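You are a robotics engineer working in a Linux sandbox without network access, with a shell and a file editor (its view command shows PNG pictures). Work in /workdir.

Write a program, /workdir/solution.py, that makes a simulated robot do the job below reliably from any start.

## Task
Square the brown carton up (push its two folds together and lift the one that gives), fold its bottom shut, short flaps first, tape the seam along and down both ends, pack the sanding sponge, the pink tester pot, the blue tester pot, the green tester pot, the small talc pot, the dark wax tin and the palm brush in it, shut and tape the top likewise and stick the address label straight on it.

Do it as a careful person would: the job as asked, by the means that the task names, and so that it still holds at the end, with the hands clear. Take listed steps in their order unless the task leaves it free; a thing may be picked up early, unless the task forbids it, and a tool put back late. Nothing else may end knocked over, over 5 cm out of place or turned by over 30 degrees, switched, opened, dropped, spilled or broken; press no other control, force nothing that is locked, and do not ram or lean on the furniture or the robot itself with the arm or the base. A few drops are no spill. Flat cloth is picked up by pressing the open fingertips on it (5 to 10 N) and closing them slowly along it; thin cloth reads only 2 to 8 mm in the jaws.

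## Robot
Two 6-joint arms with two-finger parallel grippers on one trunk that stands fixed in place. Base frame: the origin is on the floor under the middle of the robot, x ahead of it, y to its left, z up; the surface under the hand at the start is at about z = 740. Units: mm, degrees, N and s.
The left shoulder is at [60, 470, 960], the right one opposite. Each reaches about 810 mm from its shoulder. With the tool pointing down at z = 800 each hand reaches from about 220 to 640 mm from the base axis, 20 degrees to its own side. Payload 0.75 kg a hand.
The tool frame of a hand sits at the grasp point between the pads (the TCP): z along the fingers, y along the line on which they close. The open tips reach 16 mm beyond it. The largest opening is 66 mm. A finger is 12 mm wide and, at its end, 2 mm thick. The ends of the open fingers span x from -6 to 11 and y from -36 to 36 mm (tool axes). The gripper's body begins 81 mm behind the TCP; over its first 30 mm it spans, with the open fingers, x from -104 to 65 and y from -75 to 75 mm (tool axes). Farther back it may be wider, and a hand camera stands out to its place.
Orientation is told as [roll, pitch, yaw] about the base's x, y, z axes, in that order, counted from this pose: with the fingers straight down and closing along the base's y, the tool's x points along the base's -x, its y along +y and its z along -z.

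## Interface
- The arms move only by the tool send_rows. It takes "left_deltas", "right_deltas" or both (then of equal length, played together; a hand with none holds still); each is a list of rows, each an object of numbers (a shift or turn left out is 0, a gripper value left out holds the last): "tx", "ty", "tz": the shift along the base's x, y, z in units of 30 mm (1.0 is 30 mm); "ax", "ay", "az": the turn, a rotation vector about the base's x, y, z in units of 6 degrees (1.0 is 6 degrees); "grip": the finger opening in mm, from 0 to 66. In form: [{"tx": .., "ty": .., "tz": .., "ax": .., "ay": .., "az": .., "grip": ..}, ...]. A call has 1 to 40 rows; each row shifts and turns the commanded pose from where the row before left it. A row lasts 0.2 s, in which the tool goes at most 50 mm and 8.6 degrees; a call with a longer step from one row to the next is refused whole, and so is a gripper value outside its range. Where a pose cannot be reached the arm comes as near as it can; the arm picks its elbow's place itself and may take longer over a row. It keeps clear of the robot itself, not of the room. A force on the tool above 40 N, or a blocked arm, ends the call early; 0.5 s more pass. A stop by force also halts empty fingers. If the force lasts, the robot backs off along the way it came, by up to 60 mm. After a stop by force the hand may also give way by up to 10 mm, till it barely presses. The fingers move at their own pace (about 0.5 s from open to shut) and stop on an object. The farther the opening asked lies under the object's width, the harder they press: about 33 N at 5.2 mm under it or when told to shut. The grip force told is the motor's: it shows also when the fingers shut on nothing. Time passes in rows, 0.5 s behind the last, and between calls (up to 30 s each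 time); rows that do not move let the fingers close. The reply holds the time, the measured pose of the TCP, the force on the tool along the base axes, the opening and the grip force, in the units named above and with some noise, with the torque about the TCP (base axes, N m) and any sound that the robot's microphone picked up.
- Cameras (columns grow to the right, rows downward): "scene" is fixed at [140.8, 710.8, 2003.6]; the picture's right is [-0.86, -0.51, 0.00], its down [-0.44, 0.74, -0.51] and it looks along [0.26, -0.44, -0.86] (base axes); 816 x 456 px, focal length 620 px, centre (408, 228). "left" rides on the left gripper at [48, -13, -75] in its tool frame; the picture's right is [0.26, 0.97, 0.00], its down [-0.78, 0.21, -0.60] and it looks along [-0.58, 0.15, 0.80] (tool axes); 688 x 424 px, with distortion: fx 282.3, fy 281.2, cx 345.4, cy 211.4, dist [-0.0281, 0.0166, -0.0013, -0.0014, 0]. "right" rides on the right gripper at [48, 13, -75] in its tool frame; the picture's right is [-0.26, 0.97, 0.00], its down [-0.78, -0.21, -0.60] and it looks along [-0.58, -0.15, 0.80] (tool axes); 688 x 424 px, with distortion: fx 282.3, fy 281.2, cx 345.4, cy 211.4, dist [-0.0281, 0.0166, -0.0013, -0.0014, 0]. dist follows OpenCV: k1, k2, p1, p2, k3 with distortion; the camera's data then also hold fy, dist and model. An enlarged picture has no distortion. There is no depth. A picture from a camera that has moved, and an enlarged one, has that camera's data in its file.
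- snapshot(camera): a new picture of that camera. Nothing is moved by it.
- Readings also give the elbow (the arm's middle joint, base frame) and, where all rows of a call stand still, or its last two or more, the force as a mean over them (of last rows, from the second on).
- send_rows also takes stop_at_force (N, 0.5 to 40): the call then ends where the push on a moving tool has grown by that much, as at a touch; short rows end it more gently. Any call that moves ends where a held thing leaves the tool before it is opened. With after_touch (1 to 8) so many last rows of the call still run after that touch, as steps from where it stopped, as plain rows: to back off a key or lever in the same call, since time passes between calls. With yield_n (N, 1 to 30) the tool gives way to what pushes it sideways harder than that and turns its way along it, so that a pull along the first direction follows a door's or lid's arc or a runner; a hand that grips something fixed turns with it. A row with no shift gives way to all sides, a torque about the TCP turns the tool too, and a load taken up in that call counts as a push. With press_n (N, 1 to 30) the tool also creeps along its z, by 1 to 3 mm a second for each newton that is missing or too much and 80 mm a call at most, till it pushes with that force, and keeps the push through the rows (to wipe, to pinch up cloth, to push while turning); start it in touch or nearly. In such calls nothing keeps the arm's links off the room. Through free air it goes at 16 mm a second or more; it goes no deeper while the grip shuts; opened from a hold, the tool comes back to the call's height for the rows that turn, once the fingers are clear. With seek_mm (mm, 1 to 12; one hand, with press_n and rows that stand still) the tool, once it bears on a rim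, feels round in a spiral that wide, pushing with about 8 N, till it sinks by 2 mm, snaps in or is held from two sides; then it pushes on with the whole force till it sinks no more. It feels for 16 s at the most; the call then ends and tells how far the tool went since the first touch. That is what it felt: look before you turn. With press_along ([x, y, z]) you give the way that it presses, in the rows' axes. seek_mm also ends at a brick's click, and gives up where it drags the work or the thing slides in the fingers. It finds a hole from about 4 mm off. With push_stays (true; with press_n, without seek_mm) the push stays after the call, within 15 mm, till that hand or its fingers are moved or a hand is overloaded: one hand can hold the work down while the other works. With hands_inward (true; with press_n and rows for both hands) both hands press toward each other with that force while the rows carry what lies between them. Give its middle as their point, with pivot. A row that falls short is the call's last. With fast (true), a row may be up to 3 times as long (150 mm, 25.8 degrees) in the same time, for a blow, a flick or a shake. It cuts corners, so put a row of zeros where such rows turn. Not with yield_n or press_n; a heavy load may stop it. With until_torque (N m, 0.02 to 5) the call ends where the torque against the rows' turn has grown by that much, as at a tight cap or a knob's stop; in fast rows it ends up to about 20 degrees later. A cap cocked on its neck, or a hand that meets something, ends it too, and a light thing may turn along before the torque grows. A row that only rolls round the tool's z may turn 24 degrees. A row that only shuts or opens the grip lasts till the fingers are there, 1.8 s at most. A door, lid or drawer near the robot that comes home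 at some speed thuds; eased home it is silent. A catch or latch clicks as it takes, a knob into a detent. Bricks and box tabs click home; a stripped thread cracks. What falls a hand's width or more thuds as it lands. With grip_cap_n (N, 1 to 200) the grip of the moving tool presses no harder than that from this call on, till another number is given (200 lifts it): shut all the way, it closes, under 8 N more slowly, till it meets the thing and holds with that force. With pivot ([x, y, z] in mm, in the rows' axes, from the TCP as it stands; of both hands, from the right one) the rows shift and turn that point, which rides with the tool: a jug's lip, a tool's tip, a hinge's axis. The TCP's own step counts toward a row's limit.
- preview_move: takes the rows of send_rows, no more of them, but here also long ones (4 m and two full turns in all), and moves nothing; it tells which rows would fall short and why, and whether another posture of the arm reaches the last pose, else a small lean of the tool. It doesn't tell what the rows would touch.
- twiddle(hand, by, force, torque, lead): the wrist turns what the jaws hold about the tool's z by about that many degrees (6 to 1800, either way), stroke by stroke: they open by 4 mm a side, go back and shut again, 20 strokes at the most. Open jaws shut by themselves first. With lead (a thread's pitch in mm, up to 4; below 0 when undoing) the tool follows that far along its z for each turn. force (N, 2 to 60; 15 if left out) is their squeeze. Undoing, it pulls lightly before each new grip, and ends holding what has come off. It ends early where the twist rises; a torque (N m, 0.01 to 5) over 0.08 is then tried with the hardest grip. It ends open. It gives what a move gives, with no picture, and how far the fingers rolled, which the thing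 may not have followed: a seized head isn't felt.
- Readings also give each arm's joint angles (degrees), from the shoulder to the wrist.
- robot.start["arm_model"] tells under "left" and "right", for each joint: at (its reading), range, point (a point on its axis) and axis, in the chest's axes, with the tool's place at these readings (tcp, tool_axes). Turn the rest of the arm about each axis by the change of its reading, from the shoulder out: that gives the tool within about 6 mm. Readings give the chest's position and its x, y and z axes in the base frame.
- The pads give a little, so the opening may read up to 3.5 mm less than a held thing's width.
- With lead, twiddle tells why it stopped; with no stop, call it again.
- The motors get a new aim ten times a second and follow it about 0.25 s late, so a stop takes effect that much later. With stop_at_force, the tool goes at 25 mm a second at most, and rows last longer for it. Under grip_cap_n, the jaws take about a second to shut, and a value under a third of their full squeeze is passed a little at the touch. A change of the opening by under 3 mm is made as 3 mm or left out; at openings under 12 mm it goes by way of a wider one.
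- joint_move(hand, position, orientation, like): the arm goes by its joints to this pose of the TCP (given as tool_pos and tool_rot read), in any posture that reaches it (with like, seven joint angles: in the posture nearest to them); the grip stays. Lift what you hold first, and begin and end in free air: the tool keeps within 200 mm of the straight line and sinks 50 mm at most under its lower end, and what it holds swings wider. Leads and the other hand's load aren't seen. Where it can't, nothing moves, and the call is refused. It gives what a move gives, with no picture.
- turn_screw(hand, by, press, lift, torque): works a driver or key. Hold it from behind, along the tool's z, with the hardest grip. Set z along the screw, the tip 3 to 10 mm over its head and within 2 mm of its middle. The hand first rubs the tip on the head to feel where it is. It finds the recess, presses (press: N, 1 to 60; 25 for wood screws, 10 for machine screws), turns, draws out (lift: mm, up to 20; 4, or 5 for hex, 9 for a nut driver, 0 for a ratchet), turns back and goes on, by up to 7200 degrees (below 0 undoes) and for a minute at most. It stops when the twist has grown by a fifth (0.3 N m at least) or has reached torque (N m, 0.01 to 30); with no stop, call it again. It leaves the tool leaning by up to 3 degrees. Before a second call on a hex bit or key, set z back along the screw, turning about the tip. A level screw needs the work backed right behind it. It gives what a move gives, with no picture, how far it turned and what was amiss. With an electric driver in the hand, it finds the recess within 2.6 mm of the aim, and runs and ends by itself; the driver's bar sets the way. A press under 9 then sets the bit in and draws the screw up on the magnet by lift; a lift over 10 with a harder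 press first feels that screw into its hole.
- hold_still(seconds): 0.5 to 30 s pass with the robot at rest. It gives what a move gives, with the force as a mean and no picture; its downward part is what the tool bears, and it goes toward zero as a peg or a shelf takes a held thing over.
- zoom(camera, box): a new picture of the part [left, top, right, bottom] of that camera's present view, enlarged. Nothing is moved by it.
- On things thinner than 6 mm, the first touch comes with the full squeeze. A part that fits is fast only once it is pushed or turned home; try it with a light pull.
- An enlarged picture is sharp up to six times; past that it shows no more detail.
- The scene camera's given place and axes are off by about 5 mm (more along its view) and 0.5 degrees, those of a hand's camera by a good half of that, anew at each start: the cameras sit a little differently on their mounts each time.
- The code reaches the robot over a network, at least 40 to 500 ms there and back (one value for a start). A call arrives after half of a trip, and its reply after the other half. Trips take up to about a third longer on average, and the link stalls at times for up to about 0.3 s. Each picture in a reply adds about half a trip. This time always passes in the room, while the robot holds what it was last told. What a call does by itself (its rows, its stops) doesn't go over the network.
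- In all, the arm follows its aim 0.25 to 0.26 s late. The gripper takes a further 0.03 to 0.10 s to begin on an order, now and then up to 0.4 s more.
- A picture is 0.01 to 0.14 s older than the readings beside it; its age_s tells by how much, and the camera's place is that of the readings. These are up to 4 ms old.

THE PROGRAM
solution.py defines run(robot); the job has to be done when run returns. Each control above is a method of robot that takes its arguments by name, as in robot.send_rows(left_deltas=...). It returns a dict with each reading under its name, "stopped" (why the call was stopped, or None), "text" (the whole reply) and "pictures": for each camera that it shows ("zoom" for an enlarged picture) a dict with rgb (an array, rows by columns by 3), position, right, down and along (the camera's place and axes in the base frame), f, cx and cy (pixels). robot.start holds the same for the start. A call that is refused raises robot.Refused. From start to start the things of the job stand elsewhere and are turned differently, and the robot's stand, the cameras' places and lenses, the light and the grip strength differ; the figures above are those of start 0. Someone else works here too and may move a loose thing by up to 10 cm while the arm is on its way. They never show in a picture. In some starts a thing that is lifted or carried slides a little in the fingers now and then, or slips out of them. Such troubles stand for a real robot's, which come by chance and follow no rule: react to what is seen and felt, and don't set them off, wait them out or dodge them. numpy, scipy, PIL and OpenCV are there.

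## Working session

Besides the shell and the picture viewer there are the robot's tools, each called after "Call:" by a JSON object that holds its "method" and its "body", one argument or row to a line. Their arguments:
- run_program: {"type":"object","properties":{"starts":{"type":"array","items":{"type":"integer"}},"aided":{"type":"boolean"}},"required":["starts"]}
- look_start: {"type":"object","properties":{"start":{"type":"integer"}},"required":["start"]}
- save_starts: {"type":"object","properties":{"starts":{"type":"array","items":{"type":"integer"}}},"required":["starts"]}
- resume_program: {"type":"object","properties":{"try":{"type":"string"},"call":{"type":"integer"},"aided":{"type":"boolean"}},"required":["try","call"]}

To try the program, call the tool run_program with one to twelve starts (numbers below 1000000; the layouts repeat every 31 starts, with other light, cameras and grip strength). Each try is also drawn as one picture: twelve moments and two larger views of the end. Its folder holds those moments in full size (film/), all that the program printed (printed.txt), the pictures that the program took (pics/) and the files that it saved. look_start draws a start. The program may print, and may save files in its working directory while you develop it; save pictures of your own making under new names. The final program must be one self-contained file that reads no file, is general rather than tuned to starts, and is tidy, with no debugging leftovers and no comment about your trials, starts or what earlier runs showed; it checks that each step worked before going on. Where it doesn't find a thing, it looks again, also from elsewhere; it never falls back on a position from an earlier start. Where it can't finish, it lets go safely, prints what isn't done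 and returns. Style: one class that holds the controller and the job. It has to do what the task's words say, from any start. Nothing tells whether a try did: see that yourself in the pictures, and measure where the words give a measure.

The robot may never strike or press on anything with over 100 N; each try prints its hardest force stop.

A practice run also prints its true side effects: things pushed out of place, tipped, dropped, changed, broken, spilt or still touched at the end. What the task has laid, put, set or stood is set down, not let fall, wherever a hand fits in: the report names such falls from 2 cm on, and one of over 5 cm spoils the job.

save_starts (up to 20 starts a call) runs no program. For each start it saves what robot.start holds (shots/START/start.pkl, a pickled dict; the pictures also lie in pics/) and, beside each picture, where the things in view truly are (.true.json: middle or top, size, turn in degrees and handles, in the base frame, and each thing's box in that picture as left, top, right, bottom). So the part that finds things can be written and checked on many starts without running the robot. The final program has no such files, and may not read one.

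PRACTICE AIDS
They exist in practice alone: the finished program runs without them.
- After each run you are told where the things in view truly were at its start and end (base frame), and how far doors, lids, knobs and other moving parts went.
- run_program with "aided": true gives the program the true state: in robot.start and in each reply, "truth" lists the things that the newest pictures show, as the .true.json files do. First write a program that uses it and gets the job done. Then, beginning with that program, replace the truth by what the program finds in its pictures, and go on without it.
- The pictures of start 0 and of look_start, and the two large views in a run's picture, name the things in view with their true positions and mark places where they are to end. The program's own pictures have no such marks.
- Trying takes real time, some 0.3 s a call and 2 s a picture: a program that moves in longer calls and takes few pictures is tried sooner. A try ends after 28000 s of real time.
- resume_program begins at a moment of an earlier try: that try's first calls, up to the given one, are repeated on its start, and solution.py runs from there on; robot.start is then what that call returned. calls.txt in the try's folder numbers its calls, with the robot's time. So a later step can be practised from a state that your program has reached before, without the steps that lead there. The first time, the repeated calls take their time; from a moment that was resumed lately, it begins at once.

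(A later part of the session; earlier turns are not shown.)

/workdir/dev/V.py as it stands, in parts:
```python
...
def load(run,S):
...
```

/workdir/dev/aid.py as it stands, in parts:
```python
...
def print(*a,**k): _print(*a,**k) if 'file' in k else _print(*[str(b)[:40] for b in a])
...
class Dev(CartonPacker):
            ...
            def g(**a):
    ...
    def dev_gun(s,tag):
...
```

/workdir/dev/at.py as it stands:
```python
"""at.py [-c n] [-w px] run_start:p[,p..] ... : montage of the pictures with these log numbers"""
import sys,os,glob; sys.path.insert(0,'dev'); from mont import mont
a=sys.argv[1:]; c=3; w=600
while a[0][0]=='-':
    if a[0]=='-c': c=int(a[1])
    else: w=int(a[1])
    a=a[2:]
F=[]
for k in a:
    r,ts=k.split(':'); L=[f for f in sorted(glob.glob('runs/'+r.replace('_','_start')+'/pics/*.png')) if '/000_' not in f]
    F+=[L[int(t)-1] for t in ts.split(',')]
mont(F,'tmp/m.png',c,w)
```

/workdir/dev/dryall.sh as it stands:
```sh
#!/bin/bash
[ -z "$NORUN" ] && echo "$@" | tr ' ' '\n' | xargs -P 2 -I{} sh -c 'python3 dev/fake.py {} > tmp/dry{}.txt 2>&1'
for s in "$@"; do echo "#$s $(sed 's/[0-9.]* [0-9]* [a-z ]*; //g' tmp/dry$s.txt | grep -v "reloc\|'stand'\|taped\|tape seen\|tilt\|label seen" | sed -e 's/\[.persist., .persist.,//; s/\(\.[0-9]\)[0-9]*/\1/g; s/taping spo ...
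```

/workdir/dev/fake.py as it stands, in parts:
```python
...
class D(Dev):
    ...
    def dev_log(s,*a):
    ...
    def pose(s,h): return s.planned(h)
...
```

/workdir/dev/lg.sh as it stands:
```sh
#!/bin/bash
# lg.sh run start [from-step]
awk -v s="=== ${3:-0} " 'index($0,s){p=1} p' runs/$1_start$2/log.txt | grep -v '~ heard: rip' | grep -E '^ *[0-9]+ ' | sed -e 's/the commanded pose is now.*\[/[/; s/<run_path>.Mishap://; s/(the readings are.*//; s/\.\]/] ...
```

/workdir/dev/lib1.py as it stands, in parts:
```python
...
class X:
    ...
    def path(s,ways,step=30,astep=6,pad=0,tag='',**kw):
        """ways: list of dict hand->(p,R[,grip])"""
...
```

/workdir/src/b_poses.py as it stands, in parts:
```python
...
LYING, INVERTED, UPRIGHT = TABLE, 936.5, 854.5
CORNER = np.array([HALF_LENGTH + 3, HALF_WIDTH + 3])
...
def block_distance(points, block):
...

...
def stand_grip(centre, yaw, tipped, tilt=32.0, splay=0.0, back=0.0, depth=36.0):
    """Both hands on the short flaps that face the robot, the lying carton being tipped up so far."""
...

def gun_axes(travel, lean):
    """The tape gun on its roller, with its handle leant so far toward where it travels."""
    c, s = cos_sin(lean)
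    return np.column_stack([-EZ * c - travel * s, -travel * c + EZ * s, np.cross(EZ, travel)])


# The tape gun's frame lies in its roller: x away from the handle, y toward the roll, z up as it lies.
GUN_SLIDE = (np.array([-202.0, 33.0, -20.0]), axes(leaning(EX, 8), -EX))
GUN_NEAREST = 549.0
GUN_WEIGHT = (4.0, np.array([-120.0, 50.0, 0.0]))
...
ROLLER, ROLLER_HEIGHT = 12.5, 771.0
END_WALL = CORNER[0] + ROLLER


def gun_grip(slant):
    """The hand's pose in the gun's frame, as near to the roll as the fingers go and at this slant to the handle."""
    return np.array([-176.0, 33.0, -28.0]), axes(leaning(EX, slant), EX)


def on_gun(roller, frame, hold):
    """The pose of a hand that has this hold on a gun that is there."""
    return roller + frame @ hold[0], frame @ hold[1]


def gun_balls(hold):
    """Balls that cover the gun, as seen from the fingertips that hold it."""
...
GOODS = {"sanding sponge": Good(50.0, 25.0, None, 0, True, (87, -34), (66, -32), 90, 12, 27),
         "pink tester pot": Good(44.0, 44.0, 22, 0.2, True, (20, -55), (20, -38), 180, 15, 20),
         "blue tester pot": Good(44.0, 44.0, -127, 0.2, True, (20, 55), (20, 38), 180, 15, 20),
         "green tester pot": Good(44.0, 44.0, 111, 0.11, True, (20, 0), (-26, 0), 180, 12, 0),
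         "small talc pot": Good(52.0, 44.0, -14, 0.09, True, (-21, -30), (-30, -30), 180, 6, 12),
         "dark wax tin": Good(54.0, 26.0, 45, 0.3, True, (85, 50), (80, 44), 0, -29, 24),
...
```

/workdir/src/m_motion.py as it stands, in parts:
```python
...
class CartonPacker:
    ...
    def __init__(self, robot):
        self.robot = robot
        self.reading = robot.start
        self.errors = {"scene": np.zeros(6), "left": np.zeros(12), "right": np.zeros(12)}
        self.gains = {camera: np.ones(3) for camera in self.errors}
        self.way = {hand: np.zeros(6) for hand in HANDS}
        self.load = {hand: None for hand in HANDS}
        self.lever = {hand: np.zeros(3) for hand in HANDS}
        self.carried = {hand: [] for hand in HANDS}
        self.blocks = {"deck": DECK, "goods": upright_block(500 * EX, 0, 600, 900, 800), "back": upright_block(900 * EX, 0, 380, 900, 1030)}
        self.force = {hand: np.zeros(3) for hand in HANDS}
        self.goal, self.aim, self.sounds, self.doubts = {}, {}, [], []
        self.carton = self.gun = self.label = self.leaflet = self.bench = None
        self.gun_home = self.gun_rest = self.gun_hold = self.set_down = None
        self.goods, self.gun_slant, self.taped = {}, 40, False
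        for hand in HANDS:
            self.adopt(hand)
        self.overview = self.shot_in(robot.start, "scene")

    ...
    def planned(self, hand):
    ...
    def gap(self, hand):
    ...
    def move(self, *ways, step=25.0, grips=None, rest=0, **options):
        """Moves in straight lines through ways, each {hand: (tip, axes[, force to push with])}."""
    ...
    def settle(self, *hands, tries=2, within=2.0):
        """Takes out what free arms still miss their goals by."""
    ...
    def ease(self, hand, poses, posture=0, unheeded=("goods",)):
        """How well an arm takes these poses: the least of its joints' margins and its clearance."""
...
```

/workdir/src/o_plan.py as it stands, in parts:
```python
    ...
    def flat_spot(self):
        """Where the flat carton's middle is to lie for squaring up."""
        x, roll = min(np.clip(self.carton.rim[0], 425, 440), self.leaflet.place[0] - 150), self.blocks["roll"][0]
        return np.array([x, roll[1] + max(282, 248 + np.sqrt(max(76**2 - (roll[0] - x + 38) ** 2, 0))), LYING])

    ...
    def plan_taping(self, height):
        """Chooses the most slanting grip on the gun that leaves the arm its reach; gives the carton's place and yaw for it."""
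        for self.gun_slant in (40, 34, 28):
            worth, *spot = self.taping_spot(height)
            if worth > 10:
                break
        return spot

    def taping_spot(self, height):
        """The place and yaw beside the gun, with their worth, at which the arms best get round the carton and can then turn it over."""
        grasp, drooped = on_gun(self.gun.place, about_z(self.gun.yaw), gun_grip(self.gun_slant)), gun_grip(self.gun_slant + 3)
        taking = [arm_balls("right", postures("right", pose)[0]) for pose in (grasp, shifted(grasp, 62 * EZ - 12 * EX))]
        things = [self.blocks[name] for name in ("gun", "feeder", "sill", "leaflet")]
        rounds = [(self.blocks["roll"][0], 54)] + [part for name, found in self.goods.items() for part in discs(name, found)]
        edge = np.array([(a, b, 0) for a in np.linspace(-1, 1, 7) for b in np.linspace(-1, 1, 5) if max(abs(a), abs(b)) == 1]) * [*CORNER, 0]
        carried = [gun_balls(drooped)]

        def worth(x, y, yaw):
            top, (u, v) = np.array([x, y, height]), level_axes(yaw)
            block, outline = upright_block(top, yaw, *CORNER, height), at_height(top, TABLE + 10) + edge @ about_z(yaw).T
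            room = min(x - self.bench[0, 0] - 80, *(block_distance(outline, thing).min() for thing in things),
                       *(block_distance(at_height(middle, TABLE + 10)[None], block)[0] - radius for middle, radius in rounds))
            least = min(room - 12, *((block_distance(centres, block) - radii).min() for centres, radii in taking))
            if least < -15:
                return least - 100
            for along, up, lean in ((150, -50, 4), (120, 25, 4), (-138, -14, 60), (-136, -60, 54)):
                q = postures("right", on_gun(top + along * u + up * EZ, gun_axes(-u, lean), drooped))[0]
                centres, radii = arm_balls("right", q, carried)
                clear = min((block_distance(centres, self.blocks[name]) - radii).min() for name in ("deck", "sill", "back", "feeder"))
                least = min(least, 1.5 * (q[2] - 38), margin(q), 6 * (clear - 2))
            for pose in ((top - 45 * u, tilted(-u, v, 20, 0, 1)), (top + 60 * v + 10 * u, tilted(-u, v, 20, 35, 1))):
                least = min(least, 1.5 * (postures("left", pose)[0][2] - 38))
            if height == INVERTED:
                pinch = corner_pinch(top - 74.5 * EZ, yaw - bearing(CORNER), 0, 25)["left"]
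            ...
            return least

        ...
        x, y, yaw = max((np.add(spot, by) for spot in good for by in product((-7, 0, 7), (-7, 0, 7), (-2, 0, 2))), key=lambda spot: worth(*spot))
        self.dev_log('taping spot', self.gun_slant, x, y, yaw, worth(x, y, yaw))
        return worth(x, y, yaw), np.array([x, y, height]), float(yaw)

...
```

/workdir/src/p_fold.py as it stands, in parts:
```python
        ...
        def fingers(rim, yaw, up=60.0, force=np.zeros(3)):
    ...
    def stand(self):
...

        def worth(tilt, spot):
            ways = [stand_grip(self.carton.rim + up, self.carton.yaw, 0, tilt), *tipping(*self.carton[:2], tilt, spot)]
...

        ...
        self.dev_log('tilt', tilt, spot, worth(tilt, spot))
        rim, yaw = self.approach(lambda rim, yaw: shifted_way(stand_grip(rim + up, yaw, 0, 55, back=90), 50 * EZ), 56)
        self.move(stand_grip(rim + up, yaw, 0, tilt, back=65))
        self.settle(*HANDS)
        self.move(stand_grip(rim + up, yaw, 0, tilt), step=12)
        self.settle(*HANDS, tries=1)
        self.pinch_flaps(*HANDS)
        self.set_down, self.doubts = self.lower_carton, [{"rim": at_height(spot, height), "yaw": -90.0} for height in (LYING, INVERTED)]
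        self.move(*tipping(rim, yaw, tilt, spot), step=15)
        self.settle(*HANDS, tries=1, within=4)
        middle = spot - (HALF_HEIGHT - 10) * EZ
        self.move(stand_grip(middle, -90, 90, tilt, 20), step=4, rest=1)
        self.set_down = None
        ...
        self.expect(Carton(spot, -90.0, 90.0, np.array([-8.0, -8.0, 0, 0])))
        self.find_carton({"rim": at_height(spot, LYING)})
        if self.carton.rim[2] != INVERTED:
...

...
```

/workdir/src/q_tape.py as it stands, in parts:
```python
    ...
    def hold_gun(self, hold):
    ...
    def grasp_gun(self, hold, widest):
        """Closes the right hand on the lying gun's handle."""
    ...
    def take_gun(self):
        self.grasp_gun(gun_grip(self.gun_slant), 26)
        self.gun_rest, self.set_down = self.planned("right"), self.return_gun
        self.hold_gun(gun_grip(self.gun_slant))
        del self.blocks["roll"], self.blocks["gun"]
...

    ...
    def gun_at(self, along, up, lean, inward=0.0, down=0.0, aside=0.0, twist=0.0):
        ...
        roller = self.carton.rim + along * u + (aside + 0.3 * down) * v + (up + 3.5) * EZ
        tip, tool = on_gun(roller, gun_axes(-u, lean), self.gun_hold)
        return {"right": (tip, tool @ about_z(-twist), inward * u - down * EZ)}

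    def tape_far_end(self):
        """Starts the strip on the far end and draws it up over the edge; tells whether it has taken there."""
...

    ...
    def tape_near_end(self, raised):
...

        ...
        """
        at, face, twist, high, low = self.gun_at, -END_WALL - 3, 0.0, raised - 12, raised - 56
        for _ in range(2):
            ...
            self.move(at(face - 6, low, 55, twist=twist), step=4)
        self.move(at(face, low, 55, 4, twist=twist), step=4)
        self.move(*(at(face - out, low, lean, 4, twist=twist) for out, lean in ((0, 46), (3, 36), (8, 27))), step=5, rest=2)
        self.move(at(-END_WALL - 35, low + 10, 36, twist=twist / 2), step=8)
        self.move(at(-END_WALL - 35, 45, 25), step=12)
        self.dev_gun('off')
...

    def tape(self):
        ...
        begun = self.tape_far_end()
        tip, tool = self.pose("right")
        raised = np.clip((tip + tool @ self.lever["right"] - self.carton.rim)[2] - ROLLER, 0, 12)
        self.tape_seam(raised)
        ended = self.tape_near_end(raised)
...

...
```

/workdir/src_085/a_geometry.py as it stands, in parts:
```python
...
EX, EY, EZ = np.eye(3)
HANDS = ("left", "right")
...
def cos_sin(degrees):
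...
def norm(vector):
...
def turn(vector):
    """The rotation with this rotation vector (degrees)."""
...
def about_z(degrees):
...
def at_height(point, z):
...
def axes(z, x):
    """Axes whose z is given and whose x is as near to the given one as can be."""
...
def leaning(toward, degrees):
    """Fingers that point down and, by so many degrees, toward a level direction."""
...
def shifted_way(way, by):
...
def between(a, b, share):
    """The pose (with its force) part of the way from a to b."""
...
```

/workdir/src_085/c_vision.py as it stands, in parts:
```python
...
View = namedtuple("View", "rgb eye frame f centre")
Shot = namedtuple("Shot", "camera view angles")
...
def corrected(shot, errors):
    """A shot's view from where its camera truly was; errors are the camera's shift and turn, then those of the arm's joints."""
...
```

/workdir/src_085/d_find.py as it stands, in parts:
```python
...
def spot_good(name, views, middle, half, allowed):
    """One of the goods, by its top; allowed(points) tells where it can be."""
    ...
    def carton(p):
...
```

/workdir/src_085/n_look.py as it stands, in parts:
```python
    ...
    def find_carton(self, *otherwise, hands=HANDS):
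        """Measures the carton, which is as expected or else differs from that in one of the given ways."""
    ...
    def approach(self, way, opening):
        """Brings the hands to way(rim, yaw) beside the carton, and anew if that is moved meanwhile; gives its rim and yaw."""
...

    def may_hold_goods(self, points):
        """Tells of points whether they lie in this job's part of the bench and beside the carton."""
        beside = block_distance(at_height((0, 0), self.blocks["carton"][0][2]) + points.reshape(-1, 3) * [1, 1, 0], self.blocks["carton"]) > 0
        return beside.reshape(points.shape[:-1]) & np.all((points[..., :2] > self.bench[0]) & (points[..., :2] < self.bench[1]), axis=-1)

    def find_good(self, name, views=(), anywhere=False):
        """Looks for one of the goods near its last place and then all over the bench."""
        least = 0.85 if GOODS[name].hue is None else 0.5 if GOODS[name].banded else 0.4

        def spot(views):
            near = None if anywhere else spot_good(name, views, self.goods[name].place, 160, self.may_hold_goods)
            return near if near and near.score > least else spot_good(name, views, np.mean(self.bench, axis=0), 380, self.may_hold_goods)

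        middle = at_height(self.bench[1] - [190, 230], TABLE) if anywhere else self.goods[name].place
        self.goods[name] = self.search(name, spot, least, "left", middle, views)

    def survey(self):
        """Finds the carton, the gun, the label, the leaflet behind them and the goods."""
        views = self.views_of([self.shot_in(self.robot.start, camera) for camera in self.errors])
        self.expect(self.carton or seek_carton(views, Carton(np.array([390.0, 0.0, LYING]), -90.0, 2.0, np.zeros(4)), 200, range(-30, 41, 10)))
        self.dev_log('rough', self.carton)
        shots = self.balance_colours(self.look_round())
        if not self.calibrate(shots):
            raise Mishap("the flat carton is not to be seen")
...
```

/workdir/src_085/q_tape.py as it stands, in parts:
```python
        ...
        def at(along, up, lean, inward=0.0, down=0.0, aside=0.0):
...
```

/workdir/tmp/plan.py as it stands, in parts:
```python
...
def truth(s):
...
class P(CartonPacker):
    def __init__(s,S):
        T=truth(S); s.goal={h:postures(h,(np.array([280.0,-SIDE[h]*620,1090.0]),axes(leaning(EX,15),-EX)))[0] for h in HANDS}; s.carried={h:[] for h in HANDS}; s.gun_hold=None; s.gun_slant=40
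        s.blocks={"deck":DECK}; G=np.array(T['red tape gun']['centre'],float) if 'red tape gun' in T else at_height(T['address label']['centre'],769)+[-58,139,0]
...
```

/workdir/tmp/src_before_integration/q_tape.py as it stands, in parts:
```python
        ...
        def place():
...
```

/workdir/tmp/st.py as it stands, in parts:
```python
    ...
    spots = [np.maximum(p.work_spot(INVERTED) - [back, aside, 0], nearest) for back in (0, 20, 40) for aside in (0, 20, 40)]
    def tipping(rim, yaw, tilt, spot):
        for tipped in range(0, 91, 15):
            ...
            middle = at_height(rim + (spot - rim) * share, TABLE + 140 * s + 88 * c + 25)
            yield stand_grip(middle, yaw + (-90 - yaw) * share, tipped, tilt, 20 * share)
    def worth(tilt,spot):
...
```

```bash
cd /workdir; cat > tmp/g2.py <<'E'
exec(open('tmp/g.py').read().split("def ev")[0])
def ev(d):
    st=pickle.load(open(d+'/state_1.pkl','rb')); S=int(d.split('start')[1])%31; T=truth(S)
    shots=[Shot(c,View(cv2.imdecode(np.frombuffer(v[0],np.uint8),1)[...,::-1].astype(np.float32),*v[1:]),a) for c,v,a in pickle.load(open(d+'/cal.pkl','rb'))]
    views=[corrected(s,st['errors'][s.camera]) for s in shots]
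    p=P(S); p.bench=st['bench']; p.blocks=st['blocks']; k='palm brush'
    c=(np.array(T[k]['centre'])+st['off'])[:2]
    w=spot_good(k,views,np.mean(p.bench,axis=0),380,lambda q:p.may_hold_goods(q)&(np.linalg.norm(q[...,:2]-c,axis=-1)>45))
    near=min(T,key=lambda n:norm((np.array(T[n].get('centre',[9e3]*3))-w.place)[:2]))
    return f"{d} {w.place.round()} {w.score:.2f} {near} {norm((np.array(T[near]['centre'])-w.place)[:2]):.0f} cartondist {block_distance(at_height(w.place,747)[None],p.blocks['carton'])}"
from multiprocessing import Pool
D=[d for d in sorted(glob.glob('runs/086_*')) if os.path.exists(d+'/state_1.pkl')]
with Pool(2) as P_: print('\n'.join(P_.map(ev,D)))
E
python3 tmp/g2.py; cat src/t_label.py; cat dev/mk.py; cat dev/ed.py
```

```text
runs/086_start10 [666. 371. 775.] 0.50 pink tester pot 114 cartondist [211.23]
runs/086_start12 [659. 302. 775.] 0.52 sanding sponge 126 cartondist [104.39]
runs/086_start15 [676. 370. 775.] 0.54 blue tester pot 138 cartondist [181.25]
runs/086_start17 [589.  89. 775.] 0.52 brown carton front top flap 174 cartondist [132.47]
runs/086_start2 [561. 197. 775.] 0.53 sanding sponge 105 cartondist [110.08]
runs/086_start31 [697. 130. 775.] 0.50 brown carton left top flap 147 cartondist [106.21]
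runs/086_start34 [583. 207. 775.] 0.48 sanding sponge 147 cartondist [34.72]
runs/086_start35 [614. 315. 775.] 0.55 pink tester pot 84 cartondist [211.69]
runs/086_start40 [633. 277. 775.] 0.53 sanding sponge 229 cartondist [82.71]
runs/086_start44 [701. 222. 775.] 0.48 sanding sponge 148 cartondist [64.12]
runs/086_start50 [556. 317. 775.] 0.53 sanding sponge 98 cartondist [197.91]
runs/086_start7 [599. 424. 775.] 0.51 sanding sponge 66 cartondist [136.38]

    # ---- Labelling ----

    def label_plan(self):
        """The pitch and slant at which to nip the label, and the yaw along the seam at which to lay it."""
        def worth(pitch, slant, yaw):
            ahead, along = heading(self.label.yaw), heading(yaw)
            peeling = [label_grip(self.label.place - back * ahead + up * EZ, self.label.yaw, pitch, slant) for back, up in ((66, 0), (120, 70), (120, 120))]
            laying = [label_grip(self.carton.rim - back * along + up * EZ, yaw, 24, slant) for back, up in ((60, 18), (45, 80), (110, 40))]
            return min(25, self.ease("right", peeling, 1, ("goods", "feeder", "arm")) + 10,
                       self.ease("right", laying, 1, ("goods", "carton", "arm"))) - abs(slant) / 8 - pitch / 3

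        plan = max(product((25, 32, 39, 46), range(-45, 46, 5), (self.carton.yaw, self.carton.yaw + 180)), key=lambda plan: worth(*plan))
        self.dev_log('label plan', plan, worth(*plan))
        return plan

    def peel_label(self, pitch, slant):
        """Takes the label by the end that overhangs its feeder and draws it off."""
        middle, yaw, _ = self.label

        def nip(back, up=0.0):
            return {"right": label_grip(middle - (LABEL_HALF - 11 + back) * heading(yaw) + up * EZ, yaw, pitch, slant)}

        self.swing(nip(45, 60), {"right": 30}, posture=1)
        self.move(nip(28), step=15)
        self.settle("right")
        self.dev_see('before', middle, 120)
        self.move(nip(0), step=6)
        self.settle("right", tries=1)
        self.grip(right=0)
        self.dev_see('held', middle, 120)
        self.move(nip(35, 18), nip(75, 70), step=5)
        self.move(nip(75, 120), step=12)
        self.dev_see('peeled', middle + [-100, 0, 80], 170)

    def lay_label(self):
        """Lays the label, free end first, along the seam, presses that end on and lets go."""
        self.find_label(self.label.place)
        pitch, slant, yaw = self.label_plan()
        self.peel_label(pitch, slant)
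        ahead = heading(yaw)
        top = self.carton.rim + 3.5 * EZ - 0.5 * abs(slant) * ahead

        def nip(along, up):
            return {"right": label_grip(top + along * ahead + up * EZ, yaw, 24, slant)}

        self.swing(nip(-30, 130), posture=1)
        self.move(nip(-30, 75), step=15)
        self.settle("right")
        self.move(nip(-32, 50), nip(-38, 30), nip(-43, 14), step=6)
        self.dev_see('laid', top, 170)
        end = top + 35 * ahead
        self.hover_to_dab(end)
        self.move(dab(end), dab(end, 10), step=6, rest=2)
        self.dev_see('pressed', top, 170)
        self.grip(right=12)
        self.move(nip(-75, 12), step=4)
        self.move(nip(-110, 80))
        self.move(dab(end), dab(end + 20 * EZ), step=8)
        self.shift(left=70 * EZ + 110 * EY)
        self.park("left")
        self.park("right")
        self.hover_to_dab(top)
        for along in (5, -22, -48):
            self.dab_at(top + along * ahead)
        self.shift(left=70 * EZ + 60 * EY)

    def dab_at(self, point):
        self.move(dab(point + 20 * EZ), dab(point), dab(point, 8), dab(point), dab(point + 20 * EZ), step=8)

    def label_on_carton(self):
        """The label, if it lies on the carton's top."""
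        views = self.find_carton()
        top, frame = self.carton.rim + 3.5 * EZ, about_z(self.carton.yaw)
        found = spot_label(views, top, 150, self.carton.yaw)
        self.dev_label(views, found)
        return found if found.score > 0.25 and np.all(np.abs((found.place - top) @ frame)[:2] < CORNER - [45, 30]) else None

    def stick_label(self):
        """Lays the label on the carton and dabs it down all round."""
        found = self.label_on_carton()
        if found is None:
            self.lay_label()
            found = self.label_on_carton()
        if found is None:
            raise Mishap("the label is not on the carton")
        points = [found.place + about_z(found.yaw) @ [along, aside, 0]
                  for along, aside in ((-46, 0), (-46, 27), (0, 27), (46, 27), (46, 0), (46, -27), (0, -27), (-46, -27))]
        self.hover_to_dab(points[0])
        for point in points:
            self.dab_at(point)
        self.shift(left=70 * EZ + 60 * EY)
        self.dev_see('done', found.place, 170)
        if abs(found.yaw - self.carton.yaw) > 10:
            raise Mishap("the label is crooked")
"""mk.py [last=N] [see=0] [from=run_start:tag,...] [exp=file]"""
import sys,glob,pickle,base64,ast
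a=dict(k.split('=') for k in sys.argv[1:]); src=''.join(open(f).read() for f in sorted(glob.glob('src/[a-y]_*.py')))+open('dev/aid.py').read()
states=None
if 'from' in a:
    S=[pickle.load(open('runs/%s/state_%s.pkl'%tuple(k.split(':')),'rb')) for k in a['from'].split(',')]; states=base64.b64encode(pickle.dumps(S)).decode()
    print([(k,s['calls']) for k,s in zip(a['from'].split(','),S)])
src+=f"\nSTATES={states!r}\nDev.LAST={a.get('last',99)}; Dev.SEE={a.get('see',1)}; Dev.MAXFAIL={a.get('fails',3)}\n"
src+=open(a['exp']).read() if 'exp' in a else "def run(robot):\n    x=Dev(robot,%s,STATES); x.FIRST=x.number\n    try: x.work()\n    except Exception: x.dev_log(traceback.format_exc()[-700:])\n    x.dev_log('END real',time.time()-x.t0)\n"%a.get('sec',3600)
ast.parse(src); open('solution.py','w').write(src)
def sub(f,a,b):
    f='src/'+[k for k in __import__('os').listdir('src') if k.startswith(f+'_')][0] if len(f)==1 else f
    s=open(f).read(); assert s.count(a)==1,(f,s.count(a),a); open(f,'w').write(s.replace(a,b))
def between(f,a,b,new):
    """replace from the start of a up to (not including) b"""
    f='src/'+[k for k in __import__('os').listdir('src') if k.startswith(f+'_')][0] if len(f)==1 else f
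    s=open(f).read(); assert s.count(a)==1,(f,s.count(a),a); i=s.index(a); j=s.index(b,i) if b else len(s); open(f,'w').write(s[:i]+new+s[j:])
```

```bash
cd /workdir; cp -r src src_086; cat > tmp/e.py <<'E'
import sys; sys.path.insert(0,'dev'); from ed import *
# gun: one grip, canted toward the arm where the reach is short
sub('b','''def gun_axes(travel, lean):
    """The tape gun on its roller, with its handle leant so far toward where it travels."""
    c, s = cos_sin(lean)
    return np.column_stack([-EZ * c - travel * s, -travel * c + EZ * s, np.cross(EZ, travel)])
''','''def gun_axes(travel, lean, cant):
    """The tape gun on its roller, with its handle leant so far toward where it travels and canted so far toward the arm."""
    c, s = cos_sin(lean)
    return turn(-travel * cant) @ np.column_stack([-EZ * c - travel * s, -travel * c + EZ * s, np.cross(EZ, travel)])
''')
between('b','def gun_grip(slant):','def on_gun','')
sub('b','''GUN_SLIDE = (np.array([-202.0, 33.0, -20.0]), axes(leaning(EX, 8), -EX))
''','''# The hand's poses in it: to slide it, to take it, and once it has sagged in the fingers.
GUN_SLIDE = (np.array([-202.0, 33.0, -20.0]), axes(leaning(EX, 8), -EX))
GUN_GRIP, GUN_SAGGED = ((np.array([-176.0, 33.0, -28.0]), axes(leaning(EX, slant), EX)) for slant in (40, 48))
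''')
sub('b','END_WALL = CORNER[0] + ROLLER\n\n\n','END_WALL = CORNER[0] + ROLLER\n\n\n')
sub('o','''        """Chooses the most slanting grip on the gun that leaves the arm its reach; gives the carton's place and yaw for it."""
        for self.gun_slant in (40, 34, 28):''','''        """Chooses the least cant of the gun that leaves the arm its reach; gives the carton's place and yaw for it."""
        for self.cant in (0, 4, 8, 11):''')
sub('o','''        grasp, drooped = on_gun(self.gun.place, about_z(self.gun.yaw), gun_grip(self.gun_slant)), gun_grip(self.gun_slant + 3)''','''        grasp = on_gun(self.gun.place, about_z(self.gun.yaw), GUN_GRIP)''')
sub('o','gun_balls(drooped)','gun_balls(GUN_SAGGED)')
sub('o','gun_axes(-u, lean), drooped','gun_axes(-u, lean, self.cant), GUN_SAGGED')
sub('o',"'taping spot', self.gun_slant","'taping spot', self.cant")
sub('m','self.goods, self.gun_slant, self.taped = {}, 40, False','self.goods, self.cant, self.taped = {}, 0, False')
sub('q','self.grasp_gun(gun_grip(self.gun_slant), 26)','self.grasp_gun(GUN_GRIP, 26)')
sub('q','self.hold_gun(gun_grip(self.gun_slant))','self.hold_gun(GUN_GRIP)')
sub('q','gun_axes(-u, lean), self.gun_hold','gun_axes(-u, lean, self.cant), self.gun_hold')
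E
python3 tmp/e.py; sed -i 's/s.gun_slant=40/s.cant=0/' tmp/plan.py; cat > tmp/ts.py <<'E'
exec(open('tmp/plan.py').read().split("if __name__")[0])
u=EX; F=gun_axes(-u,0,8); print(-F[:,0])
def f(S):
    p=P(S); p.goods={}; out=[S,p.G[:2]]
    for H in (INVERTED,UPRIGHT):
        for p.cant in (0,4,8,11):
            w,*_=p.taping_spot(H); out.append(np.round(p.said[2:]).astype(int))
            if w>14: break
        out.append('|')
    return ' '.join(map(str,out))
from multiprocessing import Pool
with Pool(2) as Q: print('\n'.join(Q.map(f,range(20))))
E
time python3 tmp/ts.py
```

```text
[-0.   -0.14  0.99]
0 [ 513. -322.] [410 -70 -35  22] | [433 -70 -32  29] |
1 [ 378. -373.] [365 -78 -33  31] | [ 380 -100  -40   20] |
2 [ 393. -373.] [365 -78 -33  31] | [418 -85 -37  24] |
3 [ 413. -272.] [365 -40 -30  19] | [440 -48 -32  24] |
4 [ 386. -324.] [373 -70 -32  32] | [433 -70 -32  29] |
5 [ 439. -227.] [342 -47 -32   9] [373  -2 -27  18] | [418  -2 -28  13] [425   5 -27  19] |
6 [ 389. -378.] [365 -78 -33  31] | [ 380 -100  -40   20] |
7 [ 414. -171.] [343  20 -25 -12] [358  42 -23  -4] [373  42 -23   7] [380  50 -23  16] | [402  28 -25  -3] [417  35 -25   8] [447  35 -27  15] |
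8 [ 414. -221.] [365  -2 -27   4] [380   5 -27  13] [388  13 -25  21] | [418  -3 -28  13] [448 -10 -30  20] |
9 [ 460. -230.] [357 -40 -30  16] | [410  -3 -28  15] |
10 [ 474. -282.] [380 -63 -32  29] | [432 -40 -32  22] |
11 [ 472. -327.] [380 -70 -32  31] | [433 -70 -32  29] |
12 [ 486. -223.] [380 -33 -30  16] | [410  -3 -28  15] |
13 [ 514. -221.] [402 -40 -32  10] [410 -33 -32  19] | [410 -25 -30  20] |
14 [ 464. -221.] [357 -40 -30  16] | [410   5 -28  15] |
15 [ 486. -233.] [380 -40 -30  19] | [417 -10 -28  17] |
16 [ 461. -326.] [372 -78 -33  29] | [433 -70 -32  29] |
17 [ 429. -275.] [373 -40 -30  21] | [432 -40 -32  22] |
18 [ 415. -329.] [365 -78 -33  31] | [433 -70 -32  29] |
19 [ 343. -274.] [373 -47 -30  25] | [417 -77 -35  21] |
real	0m38.243s
user	1m15.147s
sys	0m0.060s
```

```bash
cd /workdir; cat > tmp/e.py <<'E'
import sys; sys.path.insert(0,'dev'); from ed import *
sub('o','for self.cant in (0, 4, 8, 11):','for self.cant in (0, 4, 8):')
sub('o','if worth > 10:','if worth > 8:')
sub('o','np.clip(self.carton.rim[0], 425, 440)','np.clip(self.carton.rim[0], 435, 440)')
between('q','        at, face, twist, high, low = self.gun_at','        self.move(at(face, low, 55, 4, twist=twist), step=4)\n        self.move(*(at','''        at, high, low = self.gun_at, raised - 28, raised - 56
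        self.move(at(-END_WALL - 9, raised - 12, 60), step=4)
        self.settle("right", tries=1)
        self.dev_gun('ready')
        free, heard = self.gap("right"), len(self.sounds)
        for face in np.arange(-3, 14, 4) - END_WALL:
            self.move(at(face, high, 60, 4, twist=7), step=4, rest=1)
            if self.gap("right") > free + 0.7:
                break
        self.dev_gun(f'push {face + END_WALL}')
        self.move(at(face, (high + low) / 2, 58, 4, twist=10), at(face, low, 55, 4, twist=13), step=4, rest=1)
        low -= np.clip((self.pose("right")[0] - self.planned("right")[0])[2], 0, 12)
        self.move(at(face, low, 55, 5, twist=14), step=4, rest=1)
        self.dev_gun('down')
        taken = "rip" in self.sounds[heard:] and "snap" not in self.sounds and self.roller_height() < raised - 20
''')
sub('q','''        self.move(at(face, low, 55, 4, twist=twist), step=4)
        self.move(*(at(face - out, low, lean, 4, twist=twist) for out, lean in ((0, 46), (3, 36), (8, 27))), step=5, rest=2)
        self.move(at(-END_WALL - 35, low + 10, 36, twist=twist / 2), step=8)
''','''        self.move(*(at(face - out, low, lean, 4, twist=13) for out, lean in ((0, 55), (0, 46), (3, 36), (8, 27))), step=5, rest=2)
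        self.move(at(-END_WALL - 35, low + 10, 36, twist=6), step=8)
''')
sub('q','''        tip, tool = self.pose("right")
        raised = np.clip((tip + tool @ self.lever["right"] - self.carton.rim)[2] - ROLLER, 0, 12)
''','''        raised = np.clip(self.roller_height() - ROLLER + 3.5, 0, 12)
''')
sub('q','''    def tape_far_end(self):''','''    def roller_height(self):
        """How high over the carton's top the roller's axle reads."""
        tip, tool = self.pose("right")
        return (tip + tool @ self.lever["right"] - self.carton.rim)[2] - 3.5

    def tape_far_end(self):''')
# stand
sub('p','''        def tipping(rim, yaw, tilt, spot):''','''        def tipping(rim, yaw, tilt, depth, spot):''')
sub('p','tipped, tilt, 20 * share)','tipped, tilt, 20 * share, depth=depth)')
between('p','        def worth(tilt, spot):','        rim, yaw = self.approach(lambda rim, yaw: shifted_way(stand_grip','''        def worth(tilt, depth, spot):
            ways = [stand_grip(self.carton.rim + up, self.carton.yaw, 0, tilt, depth=depth), *tipping(*self.carton[:2], tilt, depth, spot)]
            return min(18, *(self.ease(hand, [way[hand] for way in ways], 0, ("goods", "carton", "arm")) for hand in HANDS))

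        grips = (32, 36), (36, 36), (40, 36), (44, 36), (40, 42), (43, 42)
        tilt, depth, spot = max(((*grip, spot) for grip in grips for spot in spots), key=lambda plan: worth(*plan))
        self.dev_log('tilt', tilt, depth, spot, worth(tilt, depth, spot))
''')
sub('p','self.move(stand_grip(rim + up, yaw, 0, tilt), step=12)','self.move(stand_grip(rim + up, yaw, 0, tilt, depth=depth), step=12)')
sub('p','tipping(rim, yaw, tilt, spot), step=15','tipping(rim, yaw, tilt, depth, spot), step=15')
sub('p','stand_grip(middle, -90, 90, tilt, 20), step=4','stand_grip(middle, -90, 90, tilt, 20, depth=depth), step=4')
sub('p','''        self.find_carton({"rim": at_height(spot, LYING)})''','''        self.find_carton({"rim": at_height(spot, LYING)}, {"folds": np.array([-8.0, -8.0, 0, 24])})''')
# goods
between('n','    def may_hold_goods','        middle = at_height(self.bench[1] - [190, 230]','''    def may_hold_goods(self, points):
        """Tells of points whether they lie in this job's part of the bench, beside the carton and off the leaflet."""
        beside = block_distance(at_height((0, 0), self.blocks["carton"][0][2]) + points.reshape(-1, 3) * [1, 1, 0], self.blocks["carton"]) > 0
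        behind, aside, _ = np.moveaxis((points - self.leaflet.place) @ about_z(self.leaflet.yaw), -1, 0)
        within = np.all((points[..., :2] > self.bench[0]) & (points[..., :2] < self.bench[1]), axis=-1)
        return within & beside.reshape(within.shape) & ((behind < -10) | (np.abs(aside) > 225))

    def find_good(self, name, views=(), anywhere=False):
        """Looks for one of the goods near its last place, then all over the bench, and then in each part of it."""
        least = 0.85 if GOODS[name].hue is None else 0.5 if GOODS[name].banded else 0.4
        parts = product(*(np.linspace(low + 110, high - 110, count) for low, high, count in zip(*self.bench, (2, 4))))
        windows = [([np.mean(self.bench, axis=0)], 380), (list(parts), 160)]
        if not anywhere:
            windows.insert(0, ([self.goods[name].place], 160))

        def spot(views):
            for middles, half in windows:
                found = max((spot_good(name, views, middle, half, self.may_hold_goods) for middle in middles), key=lambda found: found.score)
                if found.score > least:
                    break
            return found

''')
E
python3 tmp/e.py; grep -n "def at_height" -A3 src/a_geometry.py; sed -n '/def tape_near_end/,/def tape(self/p' src/q_tape.py; for r in 086_start15 086_start34 086_start35 086_start10; do dev/lg.sh ${r%_*} ${r#*start} 16 | grep -v "find v" | cut -c1-130; done
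```

```text
75:def at_height(point, z):
76-    return np.array([point[0], point[1], z], float)
77-
78-
    def tape_near_end(self, raised):
        """Runs the gun down the near end and cuts the strip; tells whether it has taken there.

        The gun turns in the fingers as it meets the wall, which shows in their gap; the wrist twists ahead to keep it square.
        """
        at, high, low = self.gun_at, raised - 28, raised - 56
        self.move(at(-END_WALL - 9, raised - 12, 60), step=4)
        self.settle("right", tries=1)
        self.dev_gun('ready')
        free, heard = self.gap("right"), len(self.sounds)
        for face in np.arange(-3, 14, 4) - END_WALL:
            self.move(at(face, high, 60, 4, twist=7), step=4, rest=1)
            if self.gap("right") > free + 0.7:
                break
        self.dev_gun(f'push {face + END_WALL}')
        self.move(at(face, (high + low) / 2, 58, 4, twist=10), at(face, low, 55, 4, twist=13), step=4, rest=1)
        low -= np.clip((self.pose("right")[0] - self.planned("right")[0])[2], 0, 12)
        self.move(at(face, low, 55, 5, twist=14), step=4, rest=1)
        self.dev_gun('down')
        taken = "rip" in self.sounds[heard:] and "snap" not in self.sounds and self.roller_height() < raised - 20
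        self.move(*(at(face - out, low, lean, 4, twist=13) for out, lean in ((0, 55), (0, 46), (3, 36), (8, 27))), step=5, rest=2)
        self.move(at(-END_WALL - 35, low + 10, 36, twist=6), step=8)
        self.move(at(-END_WALL - 35, 45, 25), step=12)
        self.dev_gun('off')
        return taken and self.sounds[-1] == "snap"

    def tape(self):
1366 === 16 stick the label on: call 614 real 1682 cpu 39
1370 label seen [-103 -121 4] -1.5 0.13
1370 label on top [288 -83 248] yaw 31.18 tilt 0
1380 label [544 -377] -2 sc 0.63 err [-2 2] -92.0
1380 label plan (25, -20, np.float64(-29.75064262018434)) 12.99
1391 >> before p174 [444 -4 797] yaw -29 V+ tilt 0 th 88 ft90 bt90 lt90
1396 >> held p175 [444 -4 797] yaw -29 V+ tilt 0 th 88 ft90 bt90 lt90
1404 >> peeled p176 [444 -4 797] yaw -29 V+ tilt 0 th 88 ft90 bt90 lt90
1415 >> laid p177 [444 -4 797] yaw -29 V+ tilt 0 th 88 ft90 bt90 lb90 lt90 rt92
1423 >> pressed p178 [444 -4 797] yaw -29 V+ tilt 0 th 88 ft90 bt90 lt90 rt92
1440 !! short right row 18 (row 18: the arm can't take that pose from this posture; short by 30.0 mm and 2.0 degrees) ['lay_label'
1472 label seen [-6 -1 4] -1.5 0.5
1472 label on top [11 38 -1] yaw 2.15 tilt 0
1514 >> done p182 [444 -3 797] yaw -29 V+ tilt 0 th 88 ft90 bt90 lb90 lt90 rt92
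1514 === 17 put the gun back: call 670 real 1908 cpu 41
1521 tape gun [620 -290] -4 sc 0.84 err [2 1] -2.0
1528 END real 1921.73
1665 === 16 stick the label on: call 795 real 2379 cpu 48
1668 label seen [-95 -129 4] 30.0 0.16
1668 label on top [255 -182 227] yaw 39.19 tilt 0
1676 label [464 -412] -2 sc 0.57 err [-3 2] -90.0
1676 label plan (32, -15, np.float64(-33.04897086850477)) 12.46
1676 !! short right row 10 (row 10: the arm can't take that pose from this posture; short by 5.0 mm and 3.0 degrees) ['lay_label',
1686 >> before p224 [448 -44 797] yaw -33 V+ tilt 0 th 88 ft90 bt90 lt90
1690 >> held p225 [448 -44 797] yaw -33 V+ tilt 0 th 88 ft90 bt90 lt90
1697 >> peeled p226 [448 -44 797] yaw -33 V+ tilt 0 th 88 ft90 bt90 lt90
1710 >> laid p227 [448 -44 797] yaw -33 V+ tilt 0 th 88 ft90 bt90 lb90 lt90
1717 >> pressed p228 [448 -44 797] yaw -33 V+ tilt 0 th 88 ft90 bt90 lt90 rt92
1538 === 16 stick the label on: call 741 real 2007 cpu 45
1542 label seen [81 141 4] -18.0 0.1
1542 label on top [262 -198 247] yaw 41.77 tilt 0
1552 label [444 -458] 2 sc 0.49 err [6 3] -89.0
1552 label plan (39, -15, np.float64(-35.35661210960908)) 10.12
1562 >> before p206 [437 -64 797] yaw -35 V+ tilt 0 th 88 ft90 lt90
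1566 >> held p207 [437 -64 797] yaw -35 V+ tilt 0 th 88 ft90 lt90
1574 >> peeled p208 [436 -64 797] yaw -35 V+ tilt 0 th 88 ft90 lb90 lt90
1589 >> laid p209 [436 -64 797] yaw -35 V+ tilt 0 th 88 ft90 bt90 lb90 lt90 rt91
1597 >> pressed p210 [437 -64 797] yaw -35 V+ tilt 0 th 88 ft90 bt90 lt90 rt91
1602 !! short right row 3 (row 3: the arm would meet the other arm; short by 20.0 mm and 0.0 degrees) ['persist', 'stick_label', '
1613 !! short right row 17 (row 17: the arm can't take that pose from this posture; short by 9.0 mm and 1.0 degrees) ['lay_label',
1644 label seen [0 0 4] -1.5 0.45
1644 label on top [18 12 12] yaw 4.7 tilt 0
1686 >> done p214 [436 -64 797] yaw -35 V+ tilt 0 th 88 ft90 bt90 lb90 lt90 rt91
1686 === 17 put the gun back: call 798 real 2469 cpu 48
1692 tape gun [577 -382] -4 sc 0.99 err [7 2] -4.0
1696 tape gun [572 -381] -4 sc 0.36 err [2 1] -4.0
1704 gun r [376 -335 750] err [3 -1 -2] F [-7 -2 6] gap 21.7
1376 === 16 stick the label on: call 720 real 1750 cpu 47
1379 label seen [-29 158 4] 0.0 0.13
1379 label on top [340 -187 150] yaw -39.81 tilt 0
1388 label [531 -420] 4 sc 0.59 err [-0 3] -84.0
1388 label plan (25, -15, np.float64(-31.528125971257662)) 14.79
1388 !! short right row 11 (row 11: the arm can't take that pose from this posture; short by 11.0 mm and 7.0 degrees) ['lay_label'
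1397 >> before p210 [443 -29 797] yaw -31 V+ tilt 0 th 88 ft90 lt91
1401 >> held p211 [443 -29 797] yaw -31 V+ tilt 0 th 88 ft90 lt91
1407 >> peeled p212 [443 -29 797] yaw -31 V+ tilt 0 th 88 ft90 lt91
1419 >> laid p213 [443 -29 797] yaw -31 V+ tilt 0 th 88 ft90 bt90 lb90 lt91
1427 >> pressed p214 [443 -29 797] yaw -31 V+ tilt 0 th 88 ft90 bt90 lt91 rt92
1442 !! short right row 18 (row 18: the arm can't take that pose from this posture; short by 5.0 mm and 0.0 degrees) ['lay_label',
1472 label seen [-3 1 4] 0.0 0.48
1472 label on top [21 15 5] yaw 13.03 tilt 0
1511 >> done p218 [443 -29 797] yaw -31 V+ tilt 0 th 88 ft90 bt90 lb90 lt91 rt92
1511 === 17 put the gun back: call 778 real 1908 cpu 50
1518 tape gun [622 -332] -1 sc 0.93 err [5 0] 0.0
1524 END real 1919.27
```

```bash
cd /workdir; dev/lg.sh 086 44 15 | tail -45 | cut -c1-170; for s in 10 15 31 17 34 35 44; do grep -h "  in p" runs/086_start$s/log.txt | tail -1; done; dev/lg.sh 086 12 | tail -5
```

```text
1272 ready roller [-137 -9 -16] err [0 1 -2] g21.9/27 TRUE -143,-13 lean 61/61 yt -16,-9 box [2 -1] p195
1272 !! limit right [92.9 67.9 17 -66.8 85.2 9.2] ['seal', 'tape', 'tape_near_end', 'move']
1273 !! limit right [92.4 67.9 17 -66.8 84.8 4.3] ['seal', 'tape', 'tape_near_end', 'move']
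1274 !! limit right [92.1 67.8 17 -66.7 84.6 4.2] ['seal', 'tape', 'tape_near_end', 'move']
1275 !! limit right [91.7 67.8 17 -66.7 84.2 3.9] ['seal', 'tape', 'tape_near_end', 'move']
1276 !! limit right [91.4 67 18.5 -66.7 83.6 4.5] ['seal', 'tape', 'tape_near_end', 'move']
1277 push 13.0 roller [-97 4 8] err [15 6 6] g21.9/27 TRUE -103,12 lean 66/65 yt -17,-11 box [2 -1] p196
1282 down roller [-81 15 -5] err [20 17 37] g21.9/27 TRUE -82,8 lean 70/66 yt -15,-15 box [2 -1] p197
1283 !! limit right [91.6 68.3 17 -66.1 83.8 -1.1] ['seal', 'tape', 'tape_near_end', 'move']
1286 !! limit right [91.8 67.8 17 -66.7 84.3 -2 ] ['persist', 'seal', 'tape', 'tape_near_end']
1286 ready roller [-111 -4 12] err [-2 2 -1] g21.9/27 TRUE -114,22 lean 72/68 yt -17,-15 box [2 -1] p198
1286 !! limit right [91.7 67.5 17.5 -66.7 84.1 -4.1] ['seal', 'tape', 'tape_near_end', 'move']
1286 ~ heard: snap
1289 !! stopped stopped in row 3 (right hand): the force on the tool passed its limit at 40 N 
1290 !! stopped stopped in row 6 (right hand): the force on the tool passed its limit at 40 N 
1292 >> trouble p199 [441 -9 797] yaw -34 V+ tilt 1 th 88 fb90 ft90 bt90 lt91
1292 !! LET GO stopped in row 6 (right hand): the force on the tool passed its limit at 40 N 
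1292 !! stopped stopped in row 3 (right hand): the force on the tool passed its limit at 40 N 
1293 !! stopped stopped in row 8 (right hand): the force on the tool passed its limit at 40 N 
1295 !! stopped stopped in row 3 (right hand): the force on the tool passed its limit at 40 N 
1296 !! stopped stopped in row 8 (right hand): the force on the tool passed its limit at 40 N 
1298 !! stopped stopped in row 3 (right hand): the force on the tool passed its limit at 40 N 
1299 !! stopped stopped in row 8 (right hand): the force on the tool passed its limit at 40 N 
1301 !! stopped stopped in row 3 (right hand): the force on the tool passed its limit at 40 N 
1302 !! stopped stopped in row 8 (right hand): the force on the tool passed its limit at 40 N 
1308 !! limit right [93.2 59.8 18.1 -67.9 93.2 -21.2] ['let_go', '<lambda>', 'shift', 'move']
1310 !! short right row 2 (row 2: the arm is stretched; short by 9.0 mm and 2.0 degrees) ['find_carton', 'tour', 'swing', 'glide']
1313 ~ heard: thud
1313 !! stopped stopped (left hand): the force on the tool passed its limit at 40 N 
1315 >> trouble p200 [452 -13 797] yaw -32 V+ tilt 0 th 88 ft90 bt90 lb90 lt91 rt92
1315 !! LET GO <run_path>.Blocked: an arm has not got there ['find_carton', 'tour', 'swing', 'leave_way_to_robot']
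1316 !! limit right [74.2 46.7 17 -32 105.5 3 ] ['let_go', 'let_go', '<lambda>', 'move']
1318 !! limit right [76.2 44 17 -32.9 108.7 3.1] ['let_go', '<lambda>', 'shift', 'move']
1318 !! short right row 2 (row 2: joint 3 at its end (1 is at the shoulder); short by 14.0 mm and 2.0 degrees) ['find_carton', 'tour', 'swing', 'glide']
1323 >> trouble p201 [452 -13 797] yaw -32 V+ tilt 0 th 88 ft90 bt90 lb90 lt91 rt92
1323 !! LET GO <run_path>.Blocked: an arm has not got there ['find_carton', 'tour', 'swing', 'leave_way_to_robot']
1323 !! stopped stopped in row 3 (right hand): the arm was blocked; the commanded pose is now the measured one
1325 !! limit right [55 40 17 -3.2 116.3 -1.3] ['let_go', 'let_go', '<lambda>', 'move']
1325 !! short right row 2 (row 2: joint 3, 5 at its end (1 is at the shoulder); short by 6.0 mm and 0.0 degrees) ['let_go', 'let_go', '<lambda>', 'move']
1326 !! limit right [55.1 38.5 17 -3.2 117.8 -1.3] ['let_go', 'let_go', '<lambda>', 'move']
1326 !! short right row 2 (row 2: the arm is stretched; short by 22.0 mm and 4.0 degrees) ['let_go', 'let_go', '<lambda>', 'move']
1327 !! limit right [55.2 37.1 17 -3.3 119.2 -1.3] ['let_go', 'let_go', '<lambda>', 'move']
1328 !! limit right [55.2 37.1 17 -3.3 119.2 -1.3] ['let_go', '<lambda>', 'shift', 'move']
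1328 st
1328 END real 1794.61
 996   in p147: sanding(89,-39,760 t0 y0.0) pink(19,-65,765 t0) blue(15,56,767 t5) green(23,11,767 t6) small(-10,-26,767 t5) dark(81,54,760 t0) palm(-18,31,765 t0)
 922   in p111: sanding(94,-39,760 t0 y177.0) pink(30,-63,768 t5) blue(19,62,768 t6) green(15,11,765 t0) small(-7,-32,766 t0) dark(88,55,760 t0) palm(-19,32,765 t0)
1033   in p148: sanding(88,-42,760 t0 y170.0) pink(33,-66,769 t2) blue(18,57,767 t6) green(22,9,768 t6) small(-7,-39,765 t0) dark(81,52,760 t0) palm(-17,27,765 t0)
1385   in p181: sanding(94,-38,760 t0 y-2.0) pink(27,-62,768 t7) blue(16,60,767 t6) green(19,8,767 t6) small(-12,-33,767 t5) dark(88,55,760 t0) palm(-19,33,765 t0)
1066   in p130: sanding(88,-37,760 t0 y178.0) pink(18,-64,765 t0) blue(19,62,768 t6) green(21,11,767 t6) small(-11,-26,767 t5) dark(86,51,760 t0) palm(-18,35,765 t0)
1107   in p140: sanding(93,-35,760 t0 y-6.0) pink(19,-63,766 t0) blue(15,60,765 t0) green(23,11,767 t6) small(-11,-25,767 t5) dark(83,53,760 t0) palm(-19,36,767 t7)
 963   in p145: sanding(92,-39,760 t0 y-177.0) pink(29,-65,768 t7) blue(13,51,765 t0) green(22,4,767 t6) small(-12,-37,767 t5) dark(86,52,760 t0) palm(-20,29,768 t13)
1148 >> held p168 [437 1 797] yaw -30 V+ tilt 0 th 88 ft90 bt90 lt91
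1155 >> peeled p169 [437 1 797] yaw -30 V+ tilt 0 th 88 ft90 bt90 lt91
1165 >> laid p170 [437 1 797] yaw -30 V+ tilt 0 th 88 ft90 bt90 lb90 lt91 rt90
1171 >> pressed p171 [437 1 797] yaw -30 V+ tilt 0 th 88 ft90 bt90 lt91 rt90
1175 !! short right row 4 (row 4: the arm would meet the other arm; short by 8.0 mm and 0.0 degrees) ['persist', 'stick_label', 'lay_label', 'move']
```

```bash
cd /workdir; tail -7 runs/086_start12/trace.txt | cut -c1-200; tail -5 runs/086_start12/calls.txt | cut -c1-200; tail -5 runs/086_start12/printed.txt; ls runs/086_start12 | head -8; awk '$2>=1590 && $2<=1616' runs/086_start35/trace.txt | cut -c1-180;  python3 dev/at.py -c 3 -w 600 086_10:218 086_15:182 086_35:214,210 086_12:171,170; python3 dev/mk.py see=4 fails=5 sec=2150; (dev/dryall.sh 7 2 19 9 > tmp/dry.txt 2>&1; cat tmp/dry.txt)
```

```text
623 1168 hover_to_dab/swing:1010 n9 | l [464 -14 931] e[2 -2 13] F[-5 9 2] g0 
624 1171 stick_label/lay_label:2094 n16 | l [460 -13 859] e[-1 -1 1] F[-1 2 10] g0 
626 1173 lay_label/grip:952 n3 | r [396 27 873] e[3 1 1] F[-4 -13  3] g12 
627 1175 stick_label/lay_label:2097 n9 | r [368 42 869] e[3 0 -1] F[-4 -15  2] g12 
628 1177 stick_label/lay_label:2098 n4 | r [340 56 928] e[5 -3 -10] F[1 4 -4] g12 
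629 1179 stick_label/lay_label:2099 n6 | l [461 -14 884] e[-1 -2 6] F[1 -2 -7] g0 
630 1180 stick_label/lay_label:2100 n6 | l [463 95 958] e[1 -3 10] F[8 -8 -3] g0 
Trouble: the gun has slipped out of the hand
cal.pkl
log.txt
pics
printed.txt
solution.py
state_1.pkl
state_10.pkl
state_11.pkl
768 1593 hover_to_dab/swing:1010 n17 | l [461 -78 921] e[2 1 3] F[2 -1 4] g0 
769 1597 stick_label/lay_label:2094 n16 | l [461 -78 859] e[3 1 1] F[-4 5 15] g0 
771 1599 lay_label/grip:952 n3 | r [399 -34 876] e[4 -0 4] F[-2 -7 1] g12 
772 1602 stick_label/lay_label:2097 n9 | r [371 -16 875] e[2 -0 5] F[-3 -12  3] g12 
773 1603 stick_label/lay_label:2098 n4 | r [357 -7 904] e[16 -11 -34] F[0 -0 -5] g12 
774 1606 stick_label/lay_label:2099 n6 | l [459 -77 873] e[1 2 -5] F[5 -6 -5] g0 
775 1608 stick_label/lay_label:2100 n6 | l [463 32 948] e[5 1 0] F[9 -9 -2] g0 
776 1613 park/swing:1010 n23 | l [278 622 1099] e[-2 2 9] F[6 5 4] g66 
#7  311 ts 0 343 20 -25 -12.1| 311 ts 4 358 42 -23 -4.2| 311 ts 8 373 42 -23 7.0| 311 slant 0 18.4| 886 ts 0 402 28 -25 -2.5| 886 ts 4 417 35 -25 8.1| 886 slant -10 29.3|1063 lp (39, 45, 155.0) -1.2|END 1205.5 |
#2  320 ts 0 365 -78 -33 30.9| 320 slant 20 33| 874 ts 0 418 -85 -37 24.4| 874 slant 20 33|1053 lp (32, 25, 143.0) 9.8|END 1208.4 |
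#19  396 ts 0 372 -40 -30 20.3| 396 slant 20 33| 980 ts 0 417 -40 -30 20.2| 980 slant 20 33|1156 lp (46, -10, -30.0) 1.7|END 1306.4 |
#9  290 ts 0 357 -40 -30 16.4| 290 slant 20 33| 840 ts 0 410 -3 -28 14.9| 840 slant 20 33|1014 lp (39, 40, 152.0) 5.3|END 1153.5 |tail: cannot open 'runs/086_start12/calls.txt' for reading: No such file or directory
```

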